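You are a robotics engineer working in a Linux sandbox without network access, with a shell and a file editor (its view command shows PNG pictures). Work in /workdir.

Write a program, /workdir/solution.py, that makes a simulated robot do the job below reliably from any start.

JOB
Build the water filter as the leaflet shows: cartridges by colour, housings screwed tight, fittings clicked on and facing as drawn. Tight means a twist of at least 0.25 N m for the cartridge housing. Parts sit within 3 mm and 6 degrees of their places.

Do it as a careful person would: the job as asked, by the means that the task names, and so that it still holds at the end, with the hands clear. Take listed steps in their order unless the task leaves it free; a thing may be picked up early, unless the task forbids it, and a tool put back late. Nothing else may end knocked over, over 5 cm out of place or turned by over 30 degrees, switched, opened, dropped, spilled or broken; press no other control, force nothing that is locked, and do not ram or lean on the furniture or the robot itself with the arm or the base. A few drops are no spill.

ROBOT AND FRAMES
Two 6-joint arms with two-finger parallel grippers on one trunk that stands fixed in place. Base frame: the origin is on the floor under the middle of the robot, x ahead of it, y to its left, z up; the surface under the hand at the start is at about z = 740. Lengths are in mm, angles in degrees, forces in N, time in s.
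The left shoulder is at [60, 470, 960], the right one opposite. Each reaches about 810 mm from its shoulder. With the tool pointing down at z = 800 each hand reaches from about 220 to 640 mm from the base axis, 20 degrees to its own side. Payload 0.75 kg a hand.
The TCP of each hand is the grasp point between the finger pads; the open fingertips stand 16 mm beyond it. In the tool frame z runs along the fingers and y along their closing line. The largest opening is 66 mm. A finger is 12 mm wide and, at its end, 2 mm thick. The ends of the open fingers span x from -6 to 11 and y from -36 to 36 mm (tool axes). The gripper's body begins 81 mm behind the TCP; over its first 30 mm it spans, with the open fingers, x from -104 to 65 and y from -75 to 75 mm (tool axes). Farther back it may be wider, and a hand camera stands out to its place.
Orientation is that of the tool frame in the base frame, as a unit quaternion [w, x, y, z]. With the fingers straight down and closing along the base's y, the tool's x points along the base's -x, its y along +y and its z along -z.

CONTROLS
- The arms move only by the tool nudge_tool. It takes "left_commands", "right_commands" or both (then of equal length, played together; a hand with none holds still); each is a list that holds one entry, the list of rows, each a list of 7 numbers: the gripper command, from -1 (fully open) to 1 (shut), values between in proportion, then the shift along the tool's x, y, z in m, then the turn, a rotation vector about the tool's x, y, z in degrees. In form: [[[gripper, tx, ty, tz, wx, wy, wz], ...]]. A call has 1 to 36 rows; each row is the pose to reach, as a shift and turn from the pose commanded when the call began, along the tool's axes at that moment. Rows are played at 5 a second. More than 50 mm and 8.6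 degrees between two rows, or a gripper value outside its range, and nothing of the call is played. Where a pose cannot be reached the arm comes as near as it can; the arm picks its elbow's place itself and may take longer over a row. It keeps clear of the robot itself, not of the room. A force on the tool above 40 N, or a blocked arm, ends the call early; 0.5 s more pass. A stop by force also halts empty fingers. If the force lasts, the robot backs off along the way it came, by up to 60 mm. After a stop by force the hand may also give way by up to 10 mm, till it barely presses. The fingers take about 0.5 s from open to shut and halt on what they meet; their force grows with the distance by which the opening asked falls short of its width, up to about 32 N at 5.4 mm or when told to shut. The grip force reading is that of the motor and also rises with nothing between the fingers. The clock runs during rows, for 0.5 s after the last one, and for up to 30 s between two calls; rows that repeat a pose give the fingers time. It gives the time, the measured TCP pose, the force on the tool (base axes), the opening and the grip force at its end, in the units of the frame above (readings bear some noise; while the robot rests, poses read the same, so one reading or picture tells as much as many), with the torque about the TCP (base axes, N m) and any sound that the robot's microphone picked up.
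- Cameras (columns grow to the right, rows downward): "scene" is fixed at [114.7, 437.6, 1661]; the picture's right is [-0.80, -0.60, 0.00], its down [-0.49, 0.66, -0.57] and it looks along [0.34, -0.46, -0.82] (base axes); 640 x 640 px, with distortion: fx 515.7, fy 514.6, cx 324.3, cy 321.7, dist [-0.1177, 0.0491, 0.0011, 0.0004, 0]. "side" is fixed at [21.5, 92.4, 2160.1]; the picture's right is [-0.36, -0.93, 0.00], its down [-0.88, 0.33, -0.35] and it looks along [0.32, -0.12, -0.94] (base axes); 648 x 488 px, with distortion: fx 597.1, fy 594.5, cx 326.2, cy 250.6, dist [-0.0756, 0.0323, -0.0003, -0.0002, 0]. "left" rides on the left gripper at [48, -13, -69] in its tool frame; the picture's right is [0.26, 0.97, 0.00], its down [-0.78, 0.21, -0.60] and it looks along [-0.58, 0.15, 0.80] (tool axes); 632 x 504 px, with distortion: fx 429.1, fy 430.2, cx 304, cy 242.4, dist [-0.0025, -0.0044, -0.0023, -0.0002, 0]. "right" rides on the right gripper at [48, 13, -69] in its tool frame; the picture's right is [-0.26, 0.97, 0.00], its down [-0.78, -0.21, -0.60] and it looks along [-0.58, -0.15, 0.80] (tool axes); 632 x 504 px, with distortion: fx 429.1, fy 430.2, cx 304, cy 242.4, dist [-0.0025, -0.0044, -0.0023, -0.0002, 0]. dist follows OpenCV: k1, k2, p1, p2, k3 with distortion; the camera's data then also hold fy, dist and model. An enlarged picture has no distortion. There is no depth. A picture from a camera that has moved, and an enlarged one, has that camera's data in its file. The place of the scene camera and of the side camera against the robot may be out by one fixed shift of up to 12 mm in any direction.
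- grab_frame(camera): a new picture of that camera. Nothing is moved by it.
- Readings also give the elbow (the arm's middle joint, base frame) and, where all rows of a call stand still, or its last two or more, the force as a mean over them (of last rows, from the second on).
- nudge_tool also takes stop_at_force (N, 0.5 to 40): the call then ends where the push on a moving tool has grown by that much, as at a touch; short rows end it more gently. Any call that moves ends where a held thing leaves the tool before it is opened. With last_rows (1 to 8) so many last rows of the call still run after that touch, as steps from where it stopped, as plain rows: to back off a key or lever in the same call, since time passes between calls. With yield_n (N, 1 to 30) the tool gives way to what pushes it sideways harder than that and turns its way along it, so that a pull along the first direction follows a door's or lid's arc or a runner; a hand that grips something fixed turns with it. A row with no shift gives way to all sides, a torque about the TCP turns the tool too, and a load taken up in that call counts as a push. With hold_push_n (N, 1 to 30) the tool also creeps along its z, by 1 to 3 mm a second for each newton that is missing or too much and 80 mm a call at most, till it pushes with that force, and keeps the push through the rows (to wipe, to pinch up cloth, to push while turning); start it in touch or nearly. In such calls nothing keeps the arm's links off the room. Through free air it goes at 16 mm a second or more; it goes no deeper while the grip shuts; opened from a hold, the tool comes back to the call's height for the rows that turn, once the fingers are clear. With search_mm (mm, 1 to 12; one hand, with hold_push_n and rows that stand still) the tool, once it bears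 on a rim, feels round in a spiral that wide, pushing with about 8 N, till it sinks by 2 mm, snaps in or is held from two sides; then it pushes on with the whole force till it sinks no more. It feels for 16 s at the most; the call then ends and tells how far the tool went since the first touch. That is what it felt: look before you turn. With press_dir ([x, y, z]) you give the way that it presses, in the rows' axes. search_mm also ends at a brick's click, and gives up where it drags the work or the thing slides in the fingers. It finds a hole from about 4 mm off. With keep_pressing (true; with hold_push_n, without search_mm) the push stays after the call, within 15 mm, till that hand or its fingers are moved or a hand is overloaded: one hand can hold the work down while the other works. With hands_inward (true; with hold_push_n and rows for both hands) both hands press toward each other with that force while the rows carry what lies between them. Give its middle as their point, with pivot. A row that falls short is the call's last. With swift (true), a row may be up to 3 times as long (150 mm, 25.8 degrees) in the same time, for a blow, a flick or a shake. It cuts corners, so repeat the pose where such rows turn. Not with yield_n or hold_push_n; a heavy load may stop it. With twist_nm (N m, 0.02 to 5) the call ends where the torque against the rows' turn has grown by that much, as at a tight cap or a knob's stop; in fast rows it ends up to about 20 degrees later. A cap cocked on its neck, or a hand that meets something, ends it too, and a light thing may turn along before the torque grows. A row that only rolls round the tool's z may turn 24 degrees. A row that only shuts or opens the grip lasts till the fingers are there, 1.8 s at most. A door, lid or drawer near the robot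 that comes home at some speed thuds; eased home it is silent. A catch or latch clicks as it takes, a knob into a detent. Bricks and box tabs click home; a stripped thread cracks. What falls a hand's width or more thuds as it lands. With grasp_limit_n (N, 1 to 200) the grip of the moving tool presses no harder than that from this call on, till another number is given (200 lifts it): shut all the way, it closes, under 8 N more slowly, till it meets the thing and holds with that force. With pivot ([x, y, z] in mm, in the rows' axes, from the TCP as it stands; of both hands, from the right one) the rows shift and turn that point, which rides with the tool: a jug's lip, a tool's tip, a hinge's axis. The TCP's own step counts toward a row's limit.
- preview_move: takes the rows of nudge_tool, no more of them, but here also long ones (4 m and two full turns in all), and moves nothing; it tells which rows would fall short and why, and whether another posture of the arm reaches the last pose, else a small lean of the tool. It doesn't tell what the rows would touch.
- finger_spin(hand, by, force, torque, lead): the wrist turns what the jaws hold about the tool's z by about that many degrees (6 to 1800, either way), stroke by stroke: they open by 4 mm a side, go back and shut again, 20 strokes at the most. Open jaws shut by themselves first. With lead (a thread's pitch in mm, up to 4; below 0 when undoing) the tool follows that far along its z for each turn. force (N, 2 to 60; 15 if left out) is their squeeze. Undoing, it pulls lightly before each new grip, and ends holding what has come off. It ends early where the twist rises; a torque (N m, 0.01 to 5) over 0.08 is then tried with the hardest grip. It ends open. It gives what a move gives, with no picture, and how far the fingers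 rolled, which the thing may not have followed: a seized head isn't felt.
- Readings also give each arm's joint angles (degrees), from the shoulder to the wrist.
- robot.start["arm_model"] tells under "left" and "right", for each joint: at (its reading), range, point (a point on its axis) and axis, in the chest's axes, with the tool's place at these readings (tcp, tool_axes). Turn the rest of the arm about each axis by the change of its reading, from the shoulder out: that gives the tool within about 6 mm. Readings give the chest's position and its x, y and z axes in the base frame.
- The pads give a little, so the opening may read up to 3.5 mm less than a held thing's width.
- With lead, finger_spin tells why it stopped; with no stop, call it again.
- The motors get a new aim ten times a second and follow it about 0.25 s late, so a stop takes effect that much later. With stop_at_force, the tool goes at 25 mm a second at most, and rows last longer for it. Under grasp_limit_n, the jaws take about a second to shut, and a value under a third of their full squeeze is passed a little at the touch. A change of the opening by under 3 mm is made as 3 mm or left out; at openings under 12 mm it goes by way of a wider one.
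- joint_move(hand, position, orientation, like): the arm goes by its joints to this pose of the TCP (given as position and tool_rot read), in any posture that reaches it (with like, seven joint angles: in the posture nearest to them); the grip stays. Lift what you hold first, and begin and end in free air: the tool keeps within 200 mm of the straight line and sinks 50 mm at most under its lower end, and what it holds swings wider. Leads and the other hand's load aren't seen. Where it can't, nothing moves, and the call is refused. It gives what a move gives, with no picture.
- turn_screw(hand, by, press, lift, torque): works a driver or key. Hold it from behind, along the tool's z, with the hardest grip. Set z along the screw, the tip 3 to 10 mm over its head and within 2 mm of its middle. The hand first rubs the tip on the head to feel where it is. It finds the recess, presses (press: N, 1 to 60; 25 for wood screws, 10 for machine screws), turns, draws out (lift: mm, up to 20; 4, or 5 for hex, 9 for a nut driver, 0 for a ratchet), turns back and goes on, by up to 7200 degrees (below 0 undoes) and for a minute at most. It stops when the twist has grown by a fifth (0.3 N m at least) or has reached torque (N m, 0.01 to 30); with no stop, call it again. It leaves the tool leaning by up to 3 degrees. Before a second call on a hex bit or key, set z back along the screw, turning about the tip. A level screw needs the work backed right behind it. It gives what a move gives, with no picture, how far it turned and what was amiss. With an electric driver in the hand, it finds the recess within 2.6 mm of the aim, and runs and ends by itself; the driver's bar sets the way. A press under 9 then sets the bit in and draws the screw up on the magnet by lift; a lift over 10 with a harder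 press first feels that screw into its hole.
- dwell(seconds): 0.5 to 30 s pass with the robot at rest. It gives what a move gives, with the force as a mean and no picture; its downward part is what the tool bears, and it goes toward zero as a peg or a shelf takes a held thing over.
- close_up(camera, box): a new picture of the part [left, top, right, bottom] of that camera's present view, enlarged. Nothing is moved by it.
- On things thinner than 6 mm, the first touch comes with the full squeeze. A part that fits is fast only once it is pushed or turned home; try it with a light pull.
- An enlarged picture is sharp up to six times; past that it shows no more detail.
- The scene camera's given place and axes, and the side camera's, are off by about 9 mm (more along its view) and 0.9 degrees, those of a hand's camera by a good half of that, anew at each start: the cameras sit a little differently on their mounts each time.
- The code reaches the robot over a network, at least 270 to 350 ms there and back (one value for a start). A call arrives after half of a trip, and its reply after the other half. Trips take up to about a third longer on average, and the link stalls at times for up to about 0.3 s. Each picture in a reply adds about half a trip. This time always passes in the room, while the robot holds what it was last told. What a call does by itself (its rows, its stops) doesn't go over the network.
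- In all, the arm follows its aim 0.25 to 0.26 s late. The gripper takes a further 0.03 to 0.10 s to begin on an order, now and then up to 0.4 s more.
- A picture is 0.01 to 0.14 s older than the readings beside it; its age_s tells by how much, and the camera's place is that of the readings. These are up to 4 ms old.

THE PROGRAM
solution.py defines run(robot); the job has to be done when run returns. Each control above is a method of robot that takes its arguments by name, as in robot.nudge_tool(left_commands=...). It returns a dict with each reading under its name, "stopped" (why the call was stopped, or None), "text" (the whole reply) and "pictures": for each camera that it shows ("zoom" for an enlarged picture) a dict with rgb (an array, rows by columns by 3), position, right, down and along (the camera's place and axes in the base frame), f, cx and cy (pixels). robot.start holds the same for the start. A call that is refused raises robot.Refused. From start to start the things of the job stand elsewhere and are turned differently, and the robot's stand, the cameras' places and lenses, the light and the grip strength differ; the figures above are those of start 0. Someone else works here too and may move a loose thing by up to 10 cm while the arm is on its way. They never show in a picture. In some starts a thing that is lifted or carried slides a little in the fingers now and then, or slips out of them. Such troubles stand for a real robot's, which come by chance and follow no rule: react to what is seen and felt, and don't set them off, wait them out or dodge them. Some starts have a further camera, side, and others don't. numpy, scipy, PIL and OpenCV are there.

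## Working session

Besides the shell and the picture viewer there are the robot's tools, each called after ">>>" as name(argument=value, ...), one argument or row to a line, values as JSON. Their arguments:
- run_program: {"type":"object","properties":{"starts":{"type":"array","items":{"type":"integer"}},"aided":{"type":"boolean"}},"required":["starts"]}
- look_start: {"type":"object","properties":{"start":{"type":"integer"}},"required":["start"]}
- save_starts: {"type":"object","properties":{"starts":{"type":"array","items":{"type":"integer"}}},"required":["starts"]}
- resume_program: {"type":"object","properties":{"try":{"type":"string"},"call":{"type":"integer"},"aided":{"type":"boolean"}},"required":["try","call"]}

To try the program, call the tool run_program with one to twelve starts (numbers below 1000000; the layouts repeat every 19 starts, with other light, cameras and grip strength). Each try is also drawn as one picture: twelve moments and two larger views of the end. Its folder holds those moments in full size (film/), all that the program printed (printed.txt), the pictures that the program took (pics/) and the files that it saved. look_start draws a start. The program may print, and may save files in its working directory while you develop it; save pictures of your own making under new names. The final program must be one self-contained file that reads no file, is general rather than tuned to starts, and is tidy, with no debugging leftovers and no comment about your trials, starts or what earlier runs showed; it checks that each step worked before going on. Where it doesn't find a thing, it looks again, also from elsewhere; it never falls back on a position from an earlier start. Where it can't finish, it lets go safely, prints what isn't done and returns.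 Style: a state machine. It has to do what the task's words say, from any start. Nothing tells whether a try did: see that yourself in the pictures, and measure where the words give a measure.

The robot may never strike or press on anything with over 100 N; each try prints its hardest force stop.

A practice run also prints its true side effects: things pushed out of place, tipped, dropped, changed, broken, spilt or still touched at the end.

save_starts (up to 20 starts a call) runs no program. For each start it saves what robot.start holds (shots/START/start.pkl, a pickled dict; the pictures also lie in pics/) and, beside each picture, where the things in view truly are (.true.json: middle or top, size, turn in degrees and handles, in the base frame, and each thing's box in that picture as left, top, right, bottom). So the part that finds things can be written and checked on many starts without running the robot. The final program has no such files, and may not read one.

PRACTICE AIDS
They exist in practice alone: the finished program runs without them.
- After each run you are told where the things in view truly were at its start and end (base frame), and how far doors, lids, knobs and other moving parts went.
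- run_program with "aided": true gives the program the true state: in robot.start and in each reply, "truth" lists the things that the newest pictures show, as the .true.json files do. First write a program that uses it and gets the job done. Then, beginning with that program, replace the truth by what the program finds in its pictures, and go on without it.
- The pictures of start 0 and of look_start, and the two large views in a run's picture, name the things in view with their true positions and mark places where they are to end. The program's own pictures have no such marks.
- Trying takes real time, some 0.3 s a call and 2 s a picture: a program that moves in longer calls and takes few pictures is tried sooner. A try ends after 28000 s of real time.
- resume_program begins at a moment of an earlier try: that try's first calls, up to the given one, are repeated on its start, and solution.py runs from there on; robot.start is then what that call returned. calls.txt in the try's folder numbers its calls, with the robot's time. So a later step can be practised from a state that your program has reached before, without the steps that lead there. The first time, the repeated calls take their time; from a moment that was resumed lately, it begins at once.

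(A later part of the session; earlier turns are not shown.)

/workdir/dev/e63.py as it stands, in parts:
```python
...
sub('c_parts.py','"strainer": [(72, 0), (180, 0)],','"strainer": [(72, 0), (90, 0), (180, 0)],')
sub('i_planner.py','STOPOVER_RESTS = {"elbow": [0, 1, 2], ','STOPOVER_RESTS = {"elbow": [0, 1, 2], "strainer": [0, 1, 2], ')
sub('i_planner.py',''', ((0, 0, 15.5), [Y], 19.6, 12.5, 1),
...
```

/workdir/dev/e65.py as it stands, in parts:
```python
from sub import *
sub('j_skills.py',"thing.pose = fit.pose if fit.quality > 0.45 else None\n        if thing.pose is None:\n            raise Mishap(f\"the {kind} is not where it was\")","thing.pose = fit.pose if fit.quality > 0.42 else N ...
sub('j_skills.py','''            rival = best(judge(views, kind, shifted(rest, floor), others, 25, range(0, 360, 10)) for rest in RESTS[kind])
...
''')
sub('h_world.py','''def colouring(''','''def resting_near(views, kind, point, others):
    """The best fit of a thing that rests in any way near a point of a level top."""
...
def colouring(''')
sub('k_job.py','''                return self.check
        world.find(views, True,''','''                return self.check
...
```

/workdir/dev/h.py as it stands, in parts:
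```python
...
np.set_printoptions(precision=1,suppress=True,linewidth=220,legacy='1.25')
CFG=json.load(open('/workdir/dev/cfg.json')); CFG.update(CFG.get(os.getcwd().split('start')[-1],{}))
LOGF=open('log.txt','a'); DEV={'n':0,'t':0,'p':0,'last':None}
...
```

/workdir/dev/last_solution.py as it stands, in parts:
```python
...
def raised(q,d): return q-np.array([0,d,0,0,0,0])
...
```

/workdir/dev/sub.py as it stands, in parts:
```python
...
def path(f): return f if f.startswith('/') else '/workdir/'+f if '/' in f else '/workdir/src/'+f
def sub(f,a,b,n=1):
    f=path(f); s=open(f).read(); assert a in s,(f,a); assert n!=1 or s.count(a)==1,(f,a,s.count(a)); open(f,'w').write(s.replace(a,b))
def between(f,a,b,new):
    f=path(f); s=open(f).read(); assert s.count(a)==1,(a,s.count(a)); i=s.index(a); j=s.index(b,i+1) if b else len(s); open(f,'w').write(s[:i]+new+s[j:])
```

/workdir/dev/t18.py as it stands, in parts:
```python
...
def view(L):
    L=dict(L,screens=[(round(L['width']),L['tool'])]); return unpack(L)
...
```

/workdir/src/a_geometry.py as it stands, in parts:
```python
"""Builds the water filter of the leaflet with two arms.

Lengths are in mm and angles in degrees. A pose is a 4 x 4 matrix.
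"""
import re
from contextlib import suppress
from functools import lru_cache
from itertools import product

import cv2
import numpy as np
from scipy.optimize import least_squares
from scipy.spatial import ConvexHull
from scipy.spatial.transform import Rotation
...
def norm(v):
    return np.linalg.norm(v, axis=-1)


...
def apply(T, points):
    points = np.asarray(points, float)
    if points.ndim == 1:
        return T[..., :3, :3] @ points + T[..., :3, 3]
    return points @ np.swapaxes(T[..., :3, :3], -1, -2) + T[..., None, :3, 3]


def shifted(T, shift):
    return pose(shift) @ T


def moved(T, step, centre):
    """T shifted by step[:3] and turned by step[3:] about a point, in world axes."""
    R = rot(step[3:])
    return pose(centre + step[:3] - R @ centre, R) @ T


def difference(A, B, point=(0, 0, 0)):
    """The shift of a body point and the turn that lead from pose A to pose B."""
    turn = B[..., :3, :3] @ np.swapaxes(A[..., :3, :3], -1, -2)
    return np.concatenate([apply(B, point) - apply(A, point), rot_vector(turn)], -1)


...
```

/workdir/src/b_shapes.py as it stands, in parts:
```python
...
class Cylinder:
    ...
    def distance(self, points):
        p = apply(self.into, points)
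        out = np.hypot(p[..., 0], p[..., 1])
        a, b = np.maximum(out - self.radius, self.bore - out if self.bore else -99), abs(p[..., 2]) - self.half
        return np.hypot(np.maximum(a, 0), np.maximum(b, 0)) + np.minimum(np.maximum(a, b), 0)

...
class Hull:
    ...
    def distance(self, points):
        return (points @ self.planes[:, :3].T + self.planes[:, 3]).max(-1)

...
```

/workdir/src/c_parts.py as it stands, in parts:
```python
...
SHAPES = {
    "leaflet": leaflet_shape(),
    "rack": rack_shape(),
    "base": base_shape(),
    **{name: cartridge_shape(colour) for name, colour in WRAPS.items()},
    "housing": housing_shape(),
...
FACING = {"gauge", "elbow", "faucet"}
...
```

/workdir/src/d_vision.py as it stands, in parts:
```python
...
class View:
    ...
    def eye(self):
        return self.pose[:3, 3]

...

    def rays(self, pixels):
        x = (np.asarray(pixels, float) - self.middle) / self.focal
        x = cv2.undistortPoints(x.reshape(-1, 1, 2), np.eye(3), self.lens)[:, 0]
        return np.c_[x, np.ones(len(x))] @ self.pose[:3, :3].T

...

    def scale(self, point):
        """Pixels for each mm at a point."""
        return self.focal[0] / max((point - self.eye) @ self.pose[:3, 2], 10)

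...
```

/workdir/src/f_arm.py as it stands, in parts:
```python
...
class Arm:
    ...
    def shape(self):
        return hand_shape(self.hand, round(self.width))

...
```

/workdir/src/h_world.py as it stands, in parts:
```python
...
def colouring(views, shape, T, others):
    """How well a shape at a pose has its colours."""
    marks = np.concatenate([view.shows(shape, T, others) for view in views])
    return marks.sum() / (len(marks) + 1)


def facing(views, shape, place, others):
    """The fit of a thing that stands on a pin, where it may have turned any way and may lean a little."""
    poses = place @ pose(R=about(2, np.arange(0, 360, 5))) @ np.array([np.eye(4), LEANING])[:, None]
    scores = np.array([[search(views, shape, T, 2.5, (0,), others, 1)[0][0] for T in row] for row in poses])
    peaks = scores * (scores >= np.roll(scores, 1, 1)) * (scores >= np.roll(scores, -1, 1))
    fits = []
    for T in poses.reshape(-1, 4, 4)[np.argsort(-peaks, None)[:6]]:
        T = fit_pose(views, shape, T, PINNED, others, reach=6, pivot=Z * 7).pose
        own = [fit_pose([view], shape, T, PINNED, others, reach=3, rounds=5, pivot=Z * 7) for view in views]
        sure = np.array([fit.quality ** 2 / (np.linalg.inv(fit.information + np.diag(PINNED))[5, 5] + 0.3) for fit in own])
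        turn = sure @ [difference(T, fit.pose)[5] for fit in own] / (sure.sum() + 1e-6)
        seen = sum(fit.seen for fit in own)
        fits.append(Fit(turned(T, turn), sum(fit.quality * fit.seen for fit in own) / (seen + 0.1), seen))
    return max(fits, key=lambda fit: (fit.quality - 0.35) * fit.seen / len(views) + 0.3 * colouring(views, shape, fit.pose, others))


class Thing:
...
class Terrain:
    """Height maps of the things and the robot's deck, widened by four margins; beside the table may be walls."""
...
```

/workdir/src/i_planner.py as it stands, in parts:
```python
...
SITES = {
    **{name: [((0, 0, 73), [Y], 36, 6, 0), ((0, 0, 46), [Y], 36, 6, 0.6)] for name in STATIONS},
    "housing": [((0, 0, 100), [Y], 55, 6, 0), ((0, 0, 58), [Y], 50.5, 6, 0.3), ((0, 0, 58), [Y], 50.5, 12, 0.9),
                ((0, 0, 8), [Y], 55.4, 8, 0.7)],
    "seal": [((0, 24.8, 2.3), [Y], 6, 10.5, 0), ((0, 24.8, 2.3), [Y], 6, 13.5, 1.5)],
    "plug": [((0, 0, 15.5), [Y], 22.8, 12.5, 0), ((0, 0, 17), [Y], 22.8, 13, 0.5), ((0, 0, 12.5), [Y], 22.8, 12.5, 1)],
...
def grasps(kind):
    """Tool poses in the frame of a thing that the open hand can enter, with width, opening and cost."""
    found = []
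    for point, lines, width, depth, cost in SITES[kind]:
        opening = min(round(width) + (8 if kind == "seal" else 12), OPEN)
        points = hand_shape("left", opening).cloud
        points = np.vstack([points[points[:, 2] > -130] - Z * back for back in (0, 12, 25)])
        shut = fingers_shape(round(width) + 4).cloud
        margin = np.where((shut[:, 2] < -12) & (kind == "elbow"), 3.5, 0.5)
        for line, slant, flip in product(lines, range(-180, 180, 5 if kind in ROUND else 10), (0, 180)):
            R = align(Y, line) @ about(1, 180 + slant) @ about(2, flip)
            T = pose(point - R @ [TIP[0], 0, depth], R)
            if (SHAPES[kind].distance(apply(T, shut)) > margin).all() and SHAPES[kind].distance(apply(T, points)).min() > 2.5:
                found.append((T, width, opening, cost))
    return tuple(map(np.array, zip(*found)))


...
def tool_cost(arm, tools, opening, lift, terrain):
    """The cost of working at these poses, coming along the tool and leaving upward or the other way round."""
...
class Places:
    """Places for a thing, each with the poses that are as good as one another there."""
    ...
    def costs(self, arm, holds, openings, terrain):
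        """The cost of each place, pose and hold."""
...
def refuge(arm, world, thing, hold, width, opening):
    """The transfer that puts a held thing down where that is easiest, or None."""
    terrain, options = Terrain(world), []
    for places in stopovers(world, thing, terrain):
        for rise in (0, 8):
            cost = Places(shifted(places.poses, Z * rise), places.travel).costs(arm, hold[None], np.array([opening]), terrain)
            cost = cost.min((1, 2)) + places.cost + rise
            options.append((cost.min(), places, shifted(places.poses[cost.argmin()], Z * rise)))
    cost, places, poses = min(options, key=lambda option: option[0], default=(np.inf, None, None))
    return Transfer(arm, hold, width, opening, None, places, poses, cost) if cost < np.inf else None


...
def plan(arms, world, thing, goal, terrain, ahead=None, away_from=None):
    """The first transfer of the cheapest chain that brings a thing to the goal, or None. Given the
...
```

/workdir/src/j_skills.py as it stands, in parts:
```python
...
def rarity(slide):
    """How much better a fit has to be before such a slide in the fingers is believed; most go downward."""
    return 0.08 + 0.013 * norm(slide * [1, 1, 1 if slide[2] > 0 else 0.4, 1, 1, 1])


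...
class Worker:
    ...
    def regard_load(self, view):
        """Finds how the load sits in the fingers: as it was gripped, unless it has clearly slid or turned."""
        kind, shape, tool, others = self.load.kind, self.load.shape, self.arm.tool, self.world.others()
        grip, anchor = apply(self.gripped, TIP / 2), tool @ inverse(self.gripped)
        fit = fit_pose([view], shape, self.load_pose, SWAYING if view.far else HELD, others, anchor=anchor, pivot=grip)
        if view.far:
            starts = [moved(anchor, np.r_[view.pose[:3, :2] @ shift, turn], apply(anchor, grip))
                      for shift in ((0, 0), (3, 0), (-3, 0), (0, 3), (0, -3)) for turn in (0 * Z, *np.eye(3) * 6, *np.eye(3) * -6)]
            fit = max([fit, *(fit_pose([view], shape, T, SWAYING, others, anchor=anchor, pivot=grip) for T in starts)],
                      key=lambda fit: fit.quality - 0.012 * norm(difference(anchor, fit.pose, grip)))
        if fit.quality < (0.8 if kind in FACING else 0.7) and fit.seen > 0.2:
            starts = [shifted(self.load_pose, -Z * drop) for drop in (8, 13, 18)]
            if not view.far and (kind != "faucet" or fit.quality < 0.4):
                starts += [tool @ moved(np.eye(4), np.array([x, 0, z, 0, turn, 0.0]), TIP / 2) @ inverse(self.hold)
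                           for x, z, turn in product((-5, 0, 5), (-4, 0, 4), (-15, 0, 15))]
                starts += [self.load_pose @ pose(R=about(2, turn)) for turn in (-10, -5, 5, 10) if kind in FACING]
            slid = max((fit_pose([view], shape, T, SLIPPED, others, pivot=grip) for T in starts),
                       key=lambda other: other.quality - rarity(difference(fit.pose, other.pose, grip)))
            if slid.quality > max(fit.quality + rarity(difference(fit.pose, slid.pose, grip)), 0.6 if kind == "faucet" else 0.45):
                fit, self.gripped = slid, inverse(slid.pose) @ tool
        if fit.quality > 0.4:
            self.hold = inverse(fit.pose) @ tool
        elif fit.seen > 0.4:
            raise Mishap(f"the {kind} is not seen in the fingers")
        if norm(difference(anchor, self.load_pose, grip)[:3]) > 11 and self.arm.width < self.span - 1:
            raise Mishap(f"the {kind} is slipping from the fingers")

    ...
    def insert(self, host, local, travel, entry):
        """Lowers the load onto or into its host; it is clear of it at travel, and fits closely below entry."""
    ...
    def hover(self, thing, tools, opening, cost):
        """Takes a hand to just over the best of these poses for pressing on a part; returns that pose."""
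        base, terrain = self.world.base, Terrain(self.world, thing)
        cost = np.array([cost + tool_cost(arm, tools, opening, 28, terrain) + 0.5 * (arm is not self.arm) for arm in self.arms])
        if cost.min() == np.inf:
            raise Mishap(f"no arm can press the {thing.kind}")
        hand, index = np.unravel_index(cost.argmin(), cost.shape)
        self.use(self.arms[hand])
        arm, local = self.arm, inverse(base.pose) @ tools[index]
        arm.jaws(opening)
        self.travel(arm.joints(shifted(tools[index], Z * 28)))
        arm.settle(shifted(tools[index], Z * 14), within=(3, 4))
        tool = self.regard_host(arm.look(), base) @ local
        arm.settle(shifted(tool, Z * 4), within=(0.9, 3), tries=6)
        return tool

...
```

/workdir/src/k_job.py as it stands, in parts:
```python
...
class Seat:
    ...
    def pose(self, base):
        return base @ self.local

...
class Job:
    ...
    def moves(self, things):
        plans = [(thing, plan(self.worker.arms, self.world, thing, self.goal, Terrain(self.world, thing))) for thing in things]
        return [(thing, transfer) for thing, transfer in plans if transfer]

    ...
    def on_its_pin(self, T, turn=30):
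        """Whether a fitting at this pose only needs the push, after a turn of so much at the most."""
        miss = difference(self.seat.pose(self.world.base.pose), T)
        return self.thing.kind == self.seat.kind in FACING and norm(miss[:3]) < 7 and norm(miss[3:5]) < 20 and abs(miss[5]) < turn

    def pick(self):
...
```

```bash
cd /workdir; cp -r src dev/src_ctx14_before; cat > /tmp/e1.py <<'EOF'
import sys; sys.path.insert(0,'/workdir/dev')
from sub import *
between('d_vision.py','    def rays(self, pixels):','    def scale(self, point):','')
sub('a_geometry.py','''"""Builds the water filter of the leaflet with two arms.

Lengths are in mm and angles in degrees. A pose is a 4 x 4 matrix.
"""''','''"""Builds the water filter of the leaflet with two arms.

Every thing of the kit has a model of edges, colours and solids. The hands' cameras find the base, the
errors of the arms' readings from it, and then the parts. For each seat of the leaflet a planner picks
arm and hold, with stopovers on the table where a part has to be stood up or passed to the other arm.
The state machine (class Job) goes

    survey -> choose -> pick -> carry -> mount -> release -> check or tighten -> accept -> choose ...

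and by way of search, set_down, push, press and recover where that is needed.

Lengths are in mm and angles in degrees. A pose is a 4 x 4 matrix.
"""''')
sub('h_world.py','''    return max(fits, key=lambda fit: (fit.quality - 0.35) * fit.seen / len(views) + 0.3 * colouring(views, shape, fit.pose, others))
''','''    return max(fits, key=lambda fit: (fit.quality - 0.35) * fit.seen / len(views)
               + 0.3 * colouring(views, shape, fit.pose, others))
''')
sub('i_planner.py','''            if (SHAPES[kind].distance(apply(T, shut)) > margin).all() and SHAPES[kind].distance(apply(T, points)).min() > 2.5:
''','''            if (shape.distance(apply(T, shut)) > margin).all() and shape.distance(apply(T, points)).min() > 2.5:
''')
sub('i_planner.py','''    found = []
    for point, lines, width, depth, cost in SITES[kind]:''','''    shape, found = SHAPES[kind], []
    for point, lines, width, depth, cost in SITES[kind]:''')
sub('i_planner.py','''            cost = Places(shifted(places.poses, Z * rise), places.travel).costs(arm, hold[None], np.array([opening]), terrain)
            cost = cost.min((1, 2)) + places.cost + rise
            options.append((cost.min(), places, shifted(places.poses[cost.argmin()], Z * rise)))
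''','''            raised = Places(shifted(places.poses, Z * rise), places.travel)
            cost = raised.costs(arm, hold[None], np.array([opening]), terrain).min((1, 2)) + places.cost + rise
            options.append((cost.min(), places, raised.poses[cost.argmin()]))
''')
sub('j_skills.py','''            starts = [moved(anchor, np.r_[view.pose[:3, :2] @ shift, turn], apply(anchor, grip))
                      for shift in ((0, 0), (3, 0), (-3, 0), (0, 3), (0, -3)) for turn in (0 * Z, *np.eye(3) * 6, *np.eye(3) * -6)]
''','''            starts = [moved(anchor, np.r_[view.pose[:3, :2] @ shift, turn], apply(anchor, grip))
                      for shift in ((0, 0), (3, 0), (-3, 0), (0, 3), (0, -3))
                      for turn in (0 * Z, *np.eye(3) * 6, *np.eye(3) * -6)]
''')
sub('j_skills.py','''            if slid.quality > max(fit.quality + rarity(difference(fit.pose, slid.pose, grip)), 0.6 if kind == "faucet" else 0.45):
''','''            least = 0.6 if kind == "faucet" else 0.45
            if slid.quality > max(fit.quality + rarity(difference(fit.pose, slid.pose, grip)), least):
''')
sub('j_skills.py','''        cost = np.array([cost + tool_cost(arm, tools, opening, 28, terrain) + 0.5 * (arm is not self.arm) for arm in self.arms])
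''','''        cost = np.array([cost + tool_cost(arm, tools, opening, 28, terrain) + 0.5 * (arm is not self.arm)
                         for arm in self.arms])
''')
sub('k_job.py','''        plans = [(thing, plan(self.worker.arms, self.world, thing, self.goal, Terrain(self.world, thing))) for thing in things]
''','''        arms, world = self.worker.arms, self.world
        plans = [(thing, plan(arms, world, thing, self.goal, Terrain(world, thing))) for thing in things]
''')
sub('k_job.py','''        return self.thing.kind == self.seat.kind in FACING and norm(miss[:3]) < 7 and norm(miss[3:5]) < 20 and abs(miss[5]) < turn
''','''        near = norm(miss[:3]) < 7 and norm(miss[3:5]) < 20 and abs(miss[5]) < turn
        return near and self.thing.kind == self.seat.kind in FACING
''')
EOF
python3 /tmp/e1.py; grep -n "\.rays\|on_level" dev/h.py src/*.py; dev/build.sh; python3 dev/unused.py; awk 'length>125 {print FILENAME": "FNR": "length}' src/*.py; sed -n 150,260p dev/h.py
```

```text
2596 solution.py
once: ['__len__']
attr never read: set()
candidates {'score'}
long lines 0 125
    n=DEV['n']; old(s,local); log('  poised',difference(s.world.base.pose@local,s.load_pose),DEV['n']-n,s.arm.force)
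@patch(Worker,'inspect')
def _(old,s,views,thing,T,rel):
    f,ok=old(s,views,thing,T,rel); log(f'  check {thing.kind} {ok} q{f.quality:.2f} s{f.seen:.2f}',difference(T,f.pose)); [overlay(v,[(thing.shape,f.pose)],'chk_'+thing.kind,s.world.others(thing)) for v in views[-1:]]; return f,ok
@patch(World,'locate_base')
def _(old,s,views):
    T=s.base.pose; LAST.pop('judged',0); old(s,views); f,n=top('judged'); log(f'  locate q{f.quality:.2f} s{f.seen:.2f}',difference(T,f.pose),'moved' if s.base.pose is not T else '')
@patch(Job,'pick')
def _(old,s):
    t=s.transfer; log(f"TRANSFER {s.thing.kind} {t.arm.hand} from",s.thing.centre.round(),f'tilt {angle(s.thing.pose[:3,2],Z):.0f} at {apply(t.hold,TIP*.7)[2]:.0f} lean {angle((t.source@t.hold)[:3,2],-Z):.0f} w {t.width} ->','SEAT' if t.places is s.goal else 'STAND' if t.places.host else 'table',t.poses[0,:3,3].round(),f'tilt {angle(t.poses[0,:3,2],Z):.0f} lean {angle((t.poses[0]@t.hold)[:3,2],-Z):.0f} cost {t.cost:.1f}')
    return old(s)
RNG=np.random.default_rng(int(os.getcwd().split('start')[-1].split('_')[0])+CFG.get('seed',0)); HAD=set()
TALLS={*STATIONS,'housing','gauge','elbow','faucet'}
@patch(Worker,'lift')
def _(old,s):
    job=DEV['job']; DEV['drop']=False; kind=s.load.kind; key=(job.seat.kind,*job.seat.local[:2,3])
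    if CFG.get('trouble') and key not in HAD and kind in CFG.get('troubled',[kind]) and (job.transfer.places is job.goal or RNG.random()<0.5):
        HAD.add(key); way=CFG['trouble']
        if way=='mix': way='slide' if kind in TALLS and RNG.random()<0.5 else 'drop'
        log('TROUBLE',way,kind)
        if way=='slide':
            a=s.arm; w=a.width; a.jaws(job.transfer.opening); a.settle(shifted(a.tool,Z*15),within=(1.5,1.5),way=Z); a.jaws(0,SQUEEZE.get(kind,200.),6)
            s.load.travel-=15
        else: DEV['drop']=True
    return old(s)
@patch(Worker,'carry')
def _(old,s,t):
    if DEV.pop('drop',0):
        a=s.arm; a.follow(ascent(a.hand,a.q,a.tool[2,3]+RNG.uniform(30,80))[1:]); a.jaws(min(a.width+RNG.uniform(4,12),OPEN)); a.jaws(0,SQUEEZE.get(s.load.kind,200.),6); raise Mishap('let fall')
    return old(s,t)
def pack(v): return dict(pose=v.pose,screens=[(round(v.arm.width),v.screens[0][1])],hand=v.arm.hand,q=v.q,jpg=cv2.imencode('.jpg',v.rgb[...,::-1],[cv2.IMWRITE_JPEG_QUALITY,97])[1],wood=v.wood,focal=v.focal,middle=v.middle,lens=v.lens)
@patch(World,'find')
def _(old,s,views,*a):
    pickle.dump(dict(views=[pack(v) for v in views],things=[(t.kind,t.pose) for t in s.things],inland=s.inland,args=a),open(f"find{DEV['n']:04d}.pkl",'wb'))
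    miss=[t for t in s.things if t.pose is None]; old(s,views,*a)
    if len(miss)<10: log('  find',[(t.kind,None if t.pose is None else t.centre.round().tolist()) for t in miss])
@patch(Job,'survey')
def _(old,s):
    r=old(s); DEV['base0']=s.world.base.pose
    log('found',[(t.kind,None if t.pose is None else t.centre.round().tolist()) for t in s.world.things]); [log(a.hand,a.errors) for a in s.worker.arms]; return r
def audit(job):
    w,W=job.worker,job.world; ims=[]
    for kinds in (('faucet','cap'),('gauge','elbow')):
        ths=[t for t in W.things if t.kind in kinds and t.seat]
        if not ths: continue
        c=ths[0].centre; w.use(min(w.arms,key=lambda a:norm(SHOULDER[a.hand]-c))); views=w.look_round(c,4)
        B=_judge(views,'base',W.base.pose,W.others(W.base)).pose
        for t in ths:
            T=t.seat.pose(B); f=_facing(views,t.shape,T,W.others(t)) if t.kind!='cap' else _fit(views,t.shape,T,np.full(6,.05),W.others(t)); log(f'AUDIT {t.kind} q{f.quality:.2f} s{f.seen:.2f}',difference(T,f.pose))
        for v in views:
            im=v.rgb.copy()
            for t in ths:
                for u in Outline(v,t.shape,t.seat.pose(B),W.others(t)).pixels: cv2.circle(im,(int(u[0]*16),int(u[1]*16)),11,(255,0,255),-1,cv2.LINE_AA,4)
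            ims.append(im[:340,130:500])
    if ims: cv2.imwrite('audit.jpg',np.vstack([np.hstack(ims[k:k+4]) for k in range(0,len(ims)-3,4)])[...,::-1]); w.travel(PARK)
def run(robot):
    robot=Counted(robot); log(os.getcwd())
    if CFG.get('resume'):
        job=restore(robot,pickle.load(open(CFG['resume'],'rb'))); job.survey=job.choose
    else: job=Job(robot)
    DEV['worker']=job.worker; DEV['job']=job
    for name in [n for n in 'survey search choose pick carry set_down mount tighten check recover finish press release locate push accept'.split() if hasattr(job,n)]:
        def wrapped(f=getattr(job,name),name=name):
            if name=='choose':
                if CFG.get('kinds'):
                    job.seats.sort(key=lambda s:s.kind not in CFG['kinds'])
                    if job.mishaps>=5 and job.waiting:
                        s=job.waiting[0]; th=[t for t in job.world.of(s.kind) if not t.seat]; t=([t for t in th if t.pose is None]+[job.thing]*(job.thing in th)+th)[0]
                        log('GIVEUP',s.kind); print('GIVEUP',s.kind); job.seat,job.thing=s,t; job.accept()
                    if all(s.thing for s in job.seats if s.kind in CFG['kinds']): return None
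                pickle.dump(snapshot(job),open(f"c{DEV['n']:04d}.pkl",'wb'))
                if sum(bool(s.thing) for s in job.seats)>=CFG.get('seats',99) or DEV.get('mis',0)>=CFG.get('mishaps',99): return None
            t0=time.process_time()
            if name=='tighten': log('TIGHTEN')
            if name in ('search','recover','press','push'): log(name.upper())
            try: return f()
            except (ValueError,LookupError): log('MISHAP',traceback.format_exc()); DEV['mis']=DEV.get('mis',0)+1; raise
            except Mishap as m: log('MISHAP',name,m); DEV['mis']=DEV.get('mis',0)+1; raise
            finally:
                if time.process_time()-t0>5: log('  cpu',name,round(time.process_time()-t0))
        setattr(job,name,wrapped)
    if CFG.get('resume'): job.survey=job.choose
    try: job.run()
    except Exception: log(traceback.format_exc()); print(traceback.format_exc()[-300:])
    try:
        if CFG.get('audit',1): audit(job)
    except Exception: log(traceback.format_exc())
    pickle.dump(FR,open('fr.pkl','wb')); pickle.dump(LOOKS,open('looks.pkl','wb'))
    log('END seated',sum(bool(s.thing) for s in job.seats),'mishaps',DEV.get('mis',0)); print('seated',sum(bool(s.thing) for s in job.seats),'of',len(job.seats),'calls',DEV['n'])
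```

>>> run_program(
  starts=[100,101,102,103,104,105,106,107],
)

```text
start 100: the program ran to its end; ended at 2349 s after 985 calls; force stops 0; side effects: none; picture: runs/055_start100/film.png
truly, at the start (base frame, mm): water filter base middle [583.0, -162.0, 770.0], turned 90.0 degrees; housing seal middle [593.0, 283.0, 766.0], turned -75.0 degrees; sediment cartridge middle [320.0, 103.0, 782.0], turned 86.0 degrees; cartridge plug middle [316.0, 166.0, 750.0], turned 147.0 degrees; housing seal middle [611.0, 218.0, 766.0], turned -75.0 degrees; carbon cartridge middle [423.0, 27.0, 782.0], turned -97.0 degrees; cartridge plug middle [414.0, 210.0, 750.0], turned 96.0 degrees; housing seal middle [628.0, 152.0, 766.0], turned -75.0 degrees; resin cartridge middle [302.0, 232.0, 782.0], turned 177.0 degrees; cartridge plug middle [488.0, -103.0, 750.0], turned 169.0 degrees; inlet strainer middle [426.0, -97.0, 751.0], turned -122.0 degrees; chrome collar middle [478.0, -261.0, 744.0], turned 57.0 degrees; chrome collar middle [361.0, -176.0, 744.0], turned -149.0 degrees; cartridge housing middle [691.0, -410.0, 796.0], turned -88.0 degrees; cartridge housing middle [662.0, -534.0, 768.0], turned -150.0 degrees; cartridge housing middle [596.0, -430.0, 796.0], turned -87.0 degrees
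truly, at the end (base frame, mm): water filter base middle [579.0, -162.0, 770.0], turned 92.0 degrees; housing seal middle [577.0, -77.0, 772.0], turned -44.0 degrees; sediment cartridge middle [581.0, -246.0, 827.0], turned 87.0 degrees; cartridge plug middle [580.0, -162.0, 870.0], turned 127.0 degrees; housing seal middle [579.0, -162.0, 772.0], turned -156.0 degrees; carbon cartridge middle [579.0, -162.0, 827.0], turned -106.0 degrees; housing seal middle [581.0, -246.0, 772.0], turned -11.0 degrees; resin cartridge middle [577.0, -78.0, 827.0], turned -32.0 degrees; cartridge plug middle [577.0, -78.0, 870.0], turned -110.0 degrees; inlet strainer middle [553.0, -315.0, 783.0], turned 150.0 degrees; chrome collar middle [544.0, -11.0, 774.0], turned -2.0 degrees; chrome collar middle [605.0, -9.0, 774.0], turned -128.0 degrees; cartridge housing middle [579.0, -162.0, 831.0], turned -63.0 degrees; cartridge housing middle [581.0, -246.0, 831.0], turned -90.0 degrees; cartridge housing middle [576.0, -78.0, 831.0], turned -130.0 degrees; inlet elbow middle [553.0, -323.0, 792.0], turned 91.0 degrees
Setback: the seal is not where it was.
The water filter is built.

start 101: the program ran to its end; ended at 2274 s after 1008 calls; force stops 0; side effects: none; picture: runs/055_start101/film.png
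truly, at the start (base frame, mm): water filter base middle [484.0, -99.0, 770.0], turned -90.0 degrees; housing seal middle [550.0, 308.0, 766.0], turned -95.0 degrees; sediment cartridge middle [353.0, 206.0, 782.0], turned 94.0 degrees; cartridge plug middle [337.0, 133.0, 750.0], turned 46.0 degrees; housing seal middle [544.0, 240.0, 766.0], turned -95.0 degrees; carbon cartridge middle [363.0, 71.0, 782.0], turned -160.0 degrees; cartridge plug middle [647.0, 250.0, 750.0], turned -17.0 degrees; housing seal middle [538.0, 173.0, 766.0], turned -95.0 degrees; resin cartridge middle [356.0, 278.0, 782.0], turned 144.0 degrees; cartridge plug middle [290.0, 101.0, 750.0], turned -64.0 degrees; inlet strainer middle [289.0, 6.0, 751.0], turned -154.0 degrees; chrome collar middle [593.0, -207.0, 744.0], turned 110.0 degrees; chrome collar middle [264.0, -154.0, 744.0], turned -46.0 degrees; cartridge housing middle [596.0, -316.0, 796.0], turned -67.0 degrees; cartridge housing middle [629.0, -432.0, 768.0], turned 162.0 degrees; cartridge housing middle [473.0, -345.0, 796.0], turned -92.0 degrees
truly, at the end (base frame, mm): water filter base middle [479.0, -100.0, 770.0], turned -89.0 degrees; housing seal middle [479.0, -101.0, 772.0], turned -72.0 degrees; sediment cartridge middle [478.0, -16.0, 827.0], turned 65.0 degrees; cartridge plug middle [479.0, -100.0, 870.0], turned 28.0 degrees; housing seal middle [477.0, -17.0, 772.0], turned 166.0 degrees; carbon cartridge middle [479.0, -100.0, 827.0], turned -179.0 degrees; cartridge plug middle [481.0, -184.0, 870.0], turned -106.0 degrees; housing seal middle [480.0, -184.0, 772.0], turned 46.0 degrees; resin cartridge middle [480.0, -184.0, 827.0], turned -55.0 degrees; cartridge plug middle [478.0,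 -16.0, 870.0], turned -122.0 degrees; inlet strainer middle [507.0, 52.0, 783.0], turned -135.0 degrees; chrome collar middle [452.0, -252.0, 774.0], turned 81.0 degrees; chrome collar middle [511.0, -252.0, 774.0], turned -85.0 degrees; cartridge housing middle [478.0, -16.0, 831.0], turned -95.0 degrees; cartridge housing middle [480.0, -184.0, 831.0], turned -69.0 degrees; cartridge housing middle [479.0, -100.0, 831.0], turned -118.0 degrees
The water filter is built.

start 102: the program ran to its end; ended at 2509 s after 1053 calls; force stops 0; side effects: none; picture: runs/055_start102/film.png
truly, at the start (base frame, mm): water filter base middle [490.0, -200.0, 770.0], turned -90.0 degrees; housing seal middle [525.0, 243.0, 766.0], turned -84.0 degrees; sediment cartridge middle [271.0, 18.0, 782.0], turned -65.0 degrees; cartridge plug middle [302.0, 131.0, 750.0], turned -137.0 degrees; housing seal middle [532.0, 175.0, 766.0], turned -84.0 degrees; carbon cartridge middle [343.0, -26.0, 782.0], turned 10.0 degrees; cartridge plug middle [308.0, 78.0, 750.0], turned -137.0 degrees; housing seal middle [540.0, 108.0, 766.0], turned -84.0 degrees; resin cartridge middle [390.0, 51.0, 782.0], turned 155.0 degrees; cartridge plug middle [349.0, 192.0, 750.0], turned -136.0 degrees; inlet strainer middle [391.0, -18.0, 751.0], turned 99.0 degrees; chrome collar middle [378.0, -265.0, 744.0], turned -69.0 degrees; chrome collar middle [387.0, -189.0, 744.0], turned 39.0 degrees; cartridge housing middle [668.0, -453.0, 768.0], turned -110.0 degrees; cartridge housing middle [470.0, -647.0, 768.0], turned 123.0 degrees; cartridge housing middle [445.0, -448.0, 768.0], turned -176.0 degrees
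truly, at the end (base frame, mm): water filter base middle [485.0, -203.0, 770.0], turned -91.0 degrees; housing seal middle [484.0, -286.0, 772.0], turned 155.0 degrees; sediment cartridge middle [487.0, -119.0, 827.0], turned -46.0 degrees; cartridge plug middle [485.0, -202.0, 870.0], turned -154.0 degrees; housing seal middle [484.0, -203.0, 772.0], turned -71.0 degrees; carbon cartridge middle [485.0, -202.0, 827.0], turned 30.0 degrees; cartridge plug middle [487.0, -120.0, 870.0], turned -172.0 degrees; housing seal middle [486.0, -118.0, 772.0], turned -67.0 degrees; resin cartridge middle [484.0, -287.0, 827.0], turned 174.0 degrees; cartridge plug middle [484.0, -286.0, 870.0], turned -137.0 degrees; inlet strainer middle [518.0, -51.0, 783.0], turned 134.0 degrees; chrome collar middle [453.0, -354.0, 774.0], turned 6.0 degrees; chrome collar middle [513.0, -355.0, 774.0], turned 129.0 degrees; cartridge housing middle [485.0, -203.0, 831.0], turned -179.0 degrees; cartridge housing middle [486.0, -119.0, 831.0], turned 156.0 degrees; cartridge housing middle [484.0, -287.0, 831.0], turned -46.0 degrees
Setback: the seal is not where it was.
Setback: stopped in row 6 (right hand): the held thing left the tool; the commanded pose is now the measured one.
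The water filter is built.

start 103: the program ran to its end; ended at 2407 s after 1058 calls; force stops 0; side effects: none; picture: runs/055_start103/film.png
truly, at the start (base frame, mm): water filter base middle [490.0, 0.0, 770.0], turned -90.0 degrees; housing seal middle [530.0, 400.0, 766.0], turned -87.0 degrees; sediment cartridge middle [283.0, 218.0, 782.0], turned -47.0 degrees; cartridge plug middle [505.0, 475.0, 750.0], turned 99.0 degrees; housing seal middle [533.0, 332.0, 766.0], turned -87.0 degrees; carbon cartridge middle [365.0, 133.0, 782.0], turned 51.0 degrees; cartridge plug middle [359.0, 455.0, 750.0], turned 101.0 degrees; housing seal middle [536.0, 264.0, 766.0], turned -87.0 degrees; resin cartridge middle [392.0, 315.0, 782.0], turned -94.0 degrees; cartridge plug middle [732.0, 392.0, 750.0], turned -20.0 degrees; inlet strainer middle [308.0, 48.0, 751.0], turned 114.0 degrees; chrome collar middle [359.0, 62.0, 744.0], turned 94.0 degrees; chrome collar middle [356.0, -435.0, 744.0], turned -122.0 degrees; cartridge housing middle [564.0, -252.0, 768.0], turned -19.0 degrees; cartridge housing middle [583.0, -399.0, 768.0], turned 106.0 degrees; cartridge housing middle [390.0, -226.0, 796.0], turned -90.0 degrees
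truly, at the end (base frame, mm): water filter base middle [484.0, -5.0, 770.0], turned -90.0 degrees; housing seal middle [485.0, -5.0, 772.0], turned 126.0 degrees; sediment cartridge middle [485.0, 79.0, 827.0], turned -38.0 degrees; cartridge plug middle [485.0, -5.0, 870.0], turned -107.0 degrees; housing seal middle [484.0, -89.0, 772.0], turned -51.0 degrees; carbon cartridge middle [485.0, -5.0, 827.0], turned -41.0 degrees; housing seal middle [485.0, 78.0, 772.0], turned -165.0 degrees; resin cartridge middle [485.0, -89.0, 827.0], turned -80.0 degrees; cartridge plug middle [485.0, -89.0, 870.0], turned -79.0 degrees; inlet strainer middle [515.0, 147.0, 783.0], turned 171.0 degrees; chrome collar middle [454.0, -156.0, 774.0], turned 84.0 degrees; chrome collar middle [514.0, -157.0, 774.0], turned 83.0 degrees; cartridge housing middle [484.0, -89.0, 831.0], turned 172.0 degrees; cartridge housing middle [485.0, 79.0, 831.0], turned 179.0 degrees; cartridge housing middle [484.0, -5.0, 831.0], turned -36.0 degrees; inlet elbow middle [515.0, 155.0, 792.0], turned -90.0 degrees
Setback: the plug is not where it was.
The water filter is built.

start 104: the program ran to its end; ended at 2473 s after 1055 calls; force stops 0; side effects: none; picture: runs/055_start104/film.png
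truly, at the start (base frame, mm): water filter base middle [517.0, -49.0, 770.0], turned -91.0 degrees; housing seal middle [635.0, 367.0, 766.0], turned -104.0 degrees; sediment cartridge middle [333.0, 173.0, 782.0], turned -174.0 degrees; cartridge plug middle [387.0, 141.0, 750.0], turned -124.0 degrees; housing seal middle [619.0, 301.0, 766.0], turned -104.0 degrees; carbon cartridge middle [320.0, -19.0, 782.0], turned -68.0 degrees; cartridge plug middle [613.0, 79.0, 750.0], turned 140.0 degrees; housing seal middle [603.0, 235.0, 766.0], turned -104.0 degrees; resin cartridge middle [449.0, 177.0, 782.0], turned 42.0 degrees; cartridge plug middle [309.0, 77.0, 750.0], turned -149.0 degrees; inlet strainer middle [347.0, 249.0, 751.0], turned -30.0 degrees; chrome collar middle [380.0, -505.0, 744.0], turned 165.0 degrees; chrome collar middle [515.0, -287.0, 744.0], turned -109.0 degrees; cartridge housing middle [642.0, -205.0, 796.0], turned -94.0 degrees; cartridge housing middle [749.0, -331.0, 768.0], turned -50.0 degrees; cartridge housing middle [398.0, -189.0, 796.0], turned -75.0 degrees
truly, at the end (base frame, mm): water filter base middle [514.0, -50.0, 770.0], turned -91.0 degrees; housing seal middle [514.0, -50.0, 772.0], turned 159.0 degrees; sediment cartridge middle [516.0, 34.0, 827.0], turned -96.0 degrees; cartridge plug middle [516.0, 34.0, 870.0], turned 176.0 degrees; housing seal middle [512.0, -134.0, 772.0], turned 174.0 degrees; carbon cartridge middle [514.0, -49.0, 827.0], turned 31.0 degrees; cartridge plug middle [512.0, -133.0, 870.0], turned -141.0 degrees; housing seal middle [515.0, 34.0, 772.0], turned -64.0 degrees; resin cartridge middle [513.0, -133.0, 827.0], turned 151.0 degrees; cartridge plug middle [514.0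, -49.0, 870.0], turned -180.0 degrees; inlet strainer middle [547.0, 101.0, 783.0], turned -124.0 degrees; chrome collar middle [542.0, -202.0, 774.0], turned -46.0 degrees; chrome collar middle [481.0, -201.0, 774.0], turned 147.0 degrees; cartridge housing middle [514.0, -50.0, 831.0], turned -52.0 degrees; cartridge housing middle [512.0, -134.0, 831.0], turned -178.0 degrees; cartridge housing middle [516.0, 34.0, 831.0], turned -106.0 degrees
The water filter is built.

start 105: the program ran to its end; ended at 2373 s after 1005 calls; force stops 0; side effects: none; picture: runs/055_start105/film.png
truly, at the start (base frame, mm): water filter base middle [490.0, -100.0, 770.0], turned -90.0 degrees; housing seal middle [537.0, 284.0, 766.0], turned -91.0 degrees; sediment cartridge middle [275.0, 135.0, 782.0], turned 70.0 degrees; cartridge plug middle [403.0, 90.0, 750.0], turned -173.0 degrees; housing seal middle [535.0, 216.0, 766.0], turned -91.0 degrees; carbon cartridge middle [289.0, -100.0, 782.0], turned -153.0 degrees; cartridge plug middle [370.0, 145.0, 750.0], turned 96.0 degrees; housing seal middle [534.0, 148.0, 766.0], turned -91.0 degrees; resin cartridge middle [371.0, 223.0, 782.0], turned 123.0 degrees; cartridge plug middle [633.0, 111.0, 750.0], turned 58.0 degrees; inlet strainer middle [282.0, 226.0, 751.0], turned 84.0 degrees; chrome collar middle [571.0, -491.0, 744.0], turned 82.0 degrees; chrome collar middle [363.0, -81.0, 744.0], turned -179.0 degrees; cartridge housing middle [590.0, -364.0, 768.0], turned -113.0 degrees; cartridge housing middle [655.0, -506.0, 768.0], turned -67.0 degrees; cartridge housing middle [362.0, -256.0, 796.0], turned -113.0 degrees
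truly, at the end (base frame, mm): water filter base middle [485.0, -102.0, 770.0], turned -90.0 degrees; housing seal middle [486.0, -102.0, 772.0], turned -51.0 degrees; sediment cartridge middle [485.0, -18.0, 827.0], turned 41.0 degrees; cartridge plug middle [485.0, -101.0, 870.0], turned -154.0 degrees; housing seal middle [485.0, -18.0, 772.0], turned -52.0 degrees; carbon cartridge middle [485.0, -102.0, 827.0], turned -123.0 degrees; housing seal middle [485.0, -186.0, 772.0], turned -48.0 degrees; resin cartridge middle [485.0, -186.0, 827.0], turned 76.0 degrees; cartridge plug middle [485.0, -185.0, 870.0], turned 171.0 degrees; inlet strainer middle [516.0, 50.0, 783.0], turned -66.0 degrees; chrome collar middle [455.0, -253.0, 774.0], turned 1.0 degrees; chrome collar middle [515.0, -254.0, 774.0], turned -117.0 degrees; cartridge housing middle [485.0, -102.0, 831.0], turned -177.0 degrees; cartridge housing middle [485.0, -186.0, 831.0], turned 162.0 degrees; cartridge housing middle [485.0, -18.0, 831.0], turned -132.0 degrees; inlet elbow middle [516.0, 58.0, 792.0], turned -90.0 degrees
The water filter is built.

start 106: the program ran to its end; ended at 2618 s after 1110 calls; force stops 0; side effects: none; picture: runs/055_start106/film.png
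truly, at the start (base frame, mm): water filter base middle [490.0, 0.0, 770.0], turned -90.0 degrees; housing seal middle [576.0, 376.0, 766.0], turned -94.0 degrees; sediment cartridge middle [389.0, 243.0, 782.0], turned -84.0 degrees; cartridge plug middle [376.0, 332.0, 750.0], turned 167.0 degrees; housing seal middle [571.0, 308.0, 766.0], turned -94.0 degrees; carbon cartridge middle [311.0, 99.0, 782.0], turned -122.0 degrees; cartridge plug middle [273.0, 332.0, 750.0], turned -148.0 degrees; housing seal middle [565.0, 241.0, 766.0], turned -94.0 degrees; resin cartridge middle [396.0, 404.0, 782.0], turned -54.0 degrees; cartridge plug middle [606.0, 74.0, 750.0], turned -138.0 degrees; inlet strainer middle [622.0, 164.0, 751.0], turned 171.0 degrees; chrome collar middle [488.0, -404.0, 744.0], turned -82.0 degrees; chrome collar middle [697.0, -427.0, 744.0], turned 115.0 degrees; cartridge housing middle [619.0, -208.0, 768.0], turned 65.0 degrees; cartridge housing middle [676.0, -318.0, 768.0], turned 6.0 degrees; cartridge housing middle [387.0, -243.0, 796.0], turned -84.0 degrees
truly, at the end (base frame, mm): water filter base middle [487.0, -3.0, 770.0], turned -91.0 degrees; housing seal middle [487.0, 81.0, 772.0], turned -91.0 degrees; sediment cartridge middle [488.0, 81.0, 827.0], turned -155.0 degrees; housing seal middle [487.0, -2.0, 772.0], turned -50.0 degrees; carbon cartridge middle [487.0, -3.0, 827.0], turned -154.0 degrees; cartridge plug middle [487.0, -3.0, 870.0], turned -91.0 degrees; housing seal middle [485.0, -87.0, 772.0], turned -51.0 degrees; resin cartridge middle [486.0, -87.0, 827.0], turned -164.0 degrees; cartridge plug middle [486.0, -87.0, 870.0], turned -108.0 degrees; inlet strainer middle [518.0, 149.0, 783.0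], turned 157.0 degrees; chrome collar middle [515.0, -155.0, 774.0], turned -70.0 degrees; chrome collar middle [455.0, -154.0, 774.0], turned 164.0 degrees; cartridge housing middle [488.0, 81.0, 831.0], turned 68.0 degrees; cartridge housing middle [486.0, -87.0, 831.0], turned -69.0 degrees; cartridge housing middle [487.0, -3.0, 831.0], turned -14.0 degrees; inlet elbow middle [519.0, 157.0, 792.0], turned -91.0 degrees
Setback: the plug is not where it was.
The water filter is built.

start 107: the program ran to its end; ended at 2780 s after 1167 calls; force stops 0; side effects: none; picture: runs/055_start107/film.png
truly, at the start (base frame, mm): water filter base middle [525.0, -140.0, 770.0], turned -92.0 degrees; housing seal middle [593.0, 281.0, 766.0], turned -68.0 degrees; sediment cartridge middle [385.0, -7.0, 782.0], turned 132.0 degrees; cartridge plug middle [378.0, 273.0, 750.0], turned -104.0 degrees; housing seal middle [619.0, 218.0, 766.0], turned -68.0 degrees; carbon cartridge middle [419.0, -105.0, 782.0], turned 127.0 degrees; cartridge plug middle [672.0, -133.0, 750.0], turned -96.0 degrees; housing seal middle [644.0, 155.0, 766.0], turned -68.0 degrees; resin cartridge middle [363.0, 147.0, 782.0], turned 144.0 degrees; cartridge plug middle [363.0, 213.0, 750.0], turned -112.0 degrees; inlet strainer middle [626.0, -98.0, 751.0], turned 162.0 degrees; chrome collar middle [344.0, -425.0, 744.0], turned 10.0 degrees; chrome collar middle [644.0, -266.0, 744.0], turned -30.0 degrees; cartridge housing middle [697.0, -450.0, 768.0], turned -26.0 degrees; cartridge housing middle [735.0, -556.0, 768.0], turned -9.0 degrees; cartridge housing middle [483.0, -388.0, 796.0], turned -65.0 degrees
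truly, at the end (base frame, mm): water filter base middle [519.0, -141.0, 770.0], turned -94.0 degrees; housing seal middle [520.0, -141.0, 772.0], turned -171.0 degrees; sediment cartridge middle [524.0, -58.0, 827.0], turned 98.0 degrees; housing seal middle [514.0, -225.0, 772.0], turned -117.0 degrees; carbon cartridge middle [519.0, -141.0, 827.0], turned -58.0 degrees; cartridge plug middle [513.0, -225.0, 870.0], turned -61.0 degrees; housing seal middle [525.0, -58.0, 772.0], turned -77.0 degrees; resin cartridge middle [513.0, -225.0, 827.0], turned 149.0 degrees; inlet strainer middle [559.0, 9.0, 783.0], turned 47.0 degrees; chrome collar middle [540.0, -295.0, 774.0], turned -168.0 degrees; chrome collar middle [479.0, -291.0, 774.0], turned -15.0 degrees; cartridge housing middle [519.0, -141.0, 831.0], turned 139.0 degrees; cartridge housing middle [514.0, -225.0, 831.0], turned -89.0 degrees; cartridge housing middle [525.0, -57.0, 831.0], turned 16.0 degrees; inlet elbow middle [559.0, 17.0, 792.0], turned -92.0 degrees; pressure gauge middle [499.0, 13.0, 803.0], turned -93.0 degrees
Setback: the hand is held up.
The water filter is built.
```

```bash
cd /workdir; cp solution.py dev/final_055.py; ls runs/055_start100 runs/055_start100/film | head -40; python3 -c "
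from PIL import Image
print(Image.open('/workdir/runs/055_start100/film.png').size)"; df -h /workdir | tail -1; du -sh runs
```

```text
runs/055_start100:
calls.txt
film
film.png
pics
printed.txt
solution.py

runs/055_start100/film:
00_0s.png
01_53s.png
02_112s.png
03_201s.png
04_332s.png
05_540s.png
06_838s.png
07_1087s.png
08_1340s.png
09_1566s.png
10_1928s.png
11_2349s.png
(1280, 1000)
/dev/vda        252G   15G   67G  19% /
13G	runs
```

View /workdir/runs/055_start100/film.png

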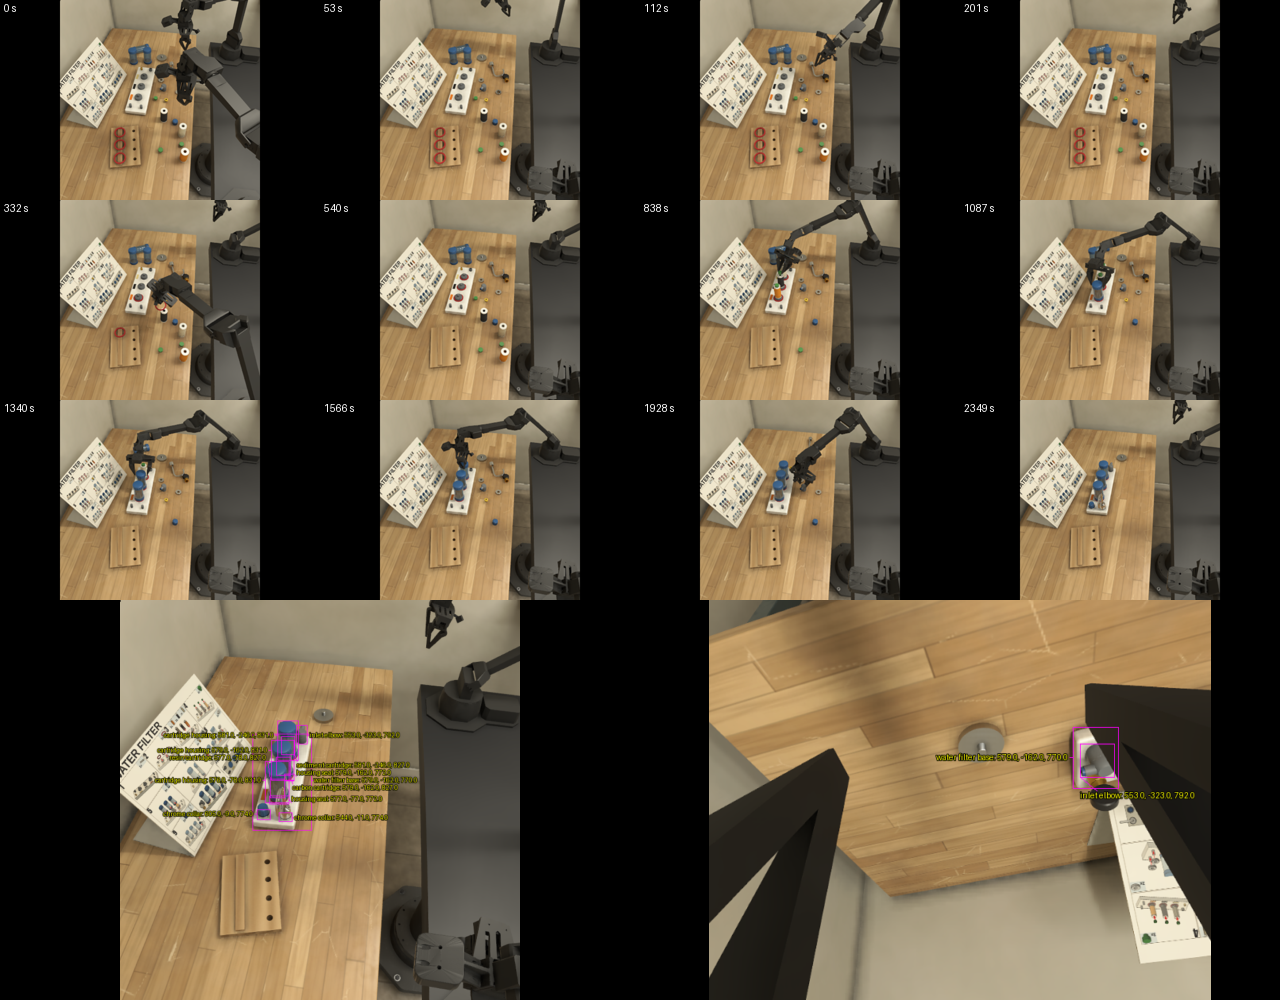

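```bash
cd /workdir; ls runs/055_start100/pics | tail -8; ls runs/055_start100/pics | wc -l; cat runs/055_start100/pics/$(ls runs/055_start100/pics | grep json | tail -1) | head -50; tail -12 runs/055_start100/calls.txt | cut -c1-200; cat dev/mont.py
```

```text
979_left.json
979_left.png
981_left.json
981_left.png
994_left.json
994_left.png
997_left.json
997_left.png
408
{"position": [397.8, -69.3, 1014.6], "right": [-0.6305, -0.7643, -0.1356], "down": [-0.6583, 0.6191, -0.4283], "along": [0.4113, -0.1808, -0.8934], "f": 429.1, "cx": 304.0, "cy": 242.4, "fy": 430.2, "dist": [-0.0025, -0.0044, -0.0023, -0.0002, 0], "model": "radial", "age_s": 0.024}974 2319.6 s nudge_tool
975 2321.0 s nudge_tool
976 2322.2 s nudge_tool
977 2324.1 s nudge_tool
978 2326.5 s nudge_tool
979 2329.8 s nudge_tool
980 2331.4 s nudge_tool
981 2331.7 s grab_frame
982 2339.9 s nudge_tool
983 2343.2 s nudge_tool
984 2343.5 s grab_frame
985 2349.1 s nudge_tool
import sys, cv2, numpy as np, pickle
def mont(ims, out, cols=3, w=None):
    if w: ims=[cv2.resize(i,(w,int(i.shape[0]*w/i.shape[1])),interpolation=cv2.INTER_AREA) for i in ims]
    H=max(i.shape[0] for i in ims); W=max(i.shape[1] for i in ims)
    rows=(len(ims)+cols-1)//cols
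    M=np.zeros((rows*H,cols*W,3),np.uint8)
    for k,i in enumerate(ims):
        if i.ndim==2: i=np.dstack([i]*3)
        M[k//cols*H:k//cols*H+i.shape[0],k%cols*W:k%cols*W+i.shape[1]]=i
    cv2.imwrite(out,M[...,::-1])
if __name__=='__main__':
    out,cols,w=sys.argv[1],int(sys.argv[2]),int(sys.argv[3])
    ims=[]
    for f in sys.argv[4:]:
        i=np.ascontiguousarray(cv2.imread(f)[...,::-1]); cv2.putText(i,f.split('/')[-1][:-4],(4,20),0,0.7,(255,0,255),2); ims.append(i)
    mont(ims,out,cols,w)
```

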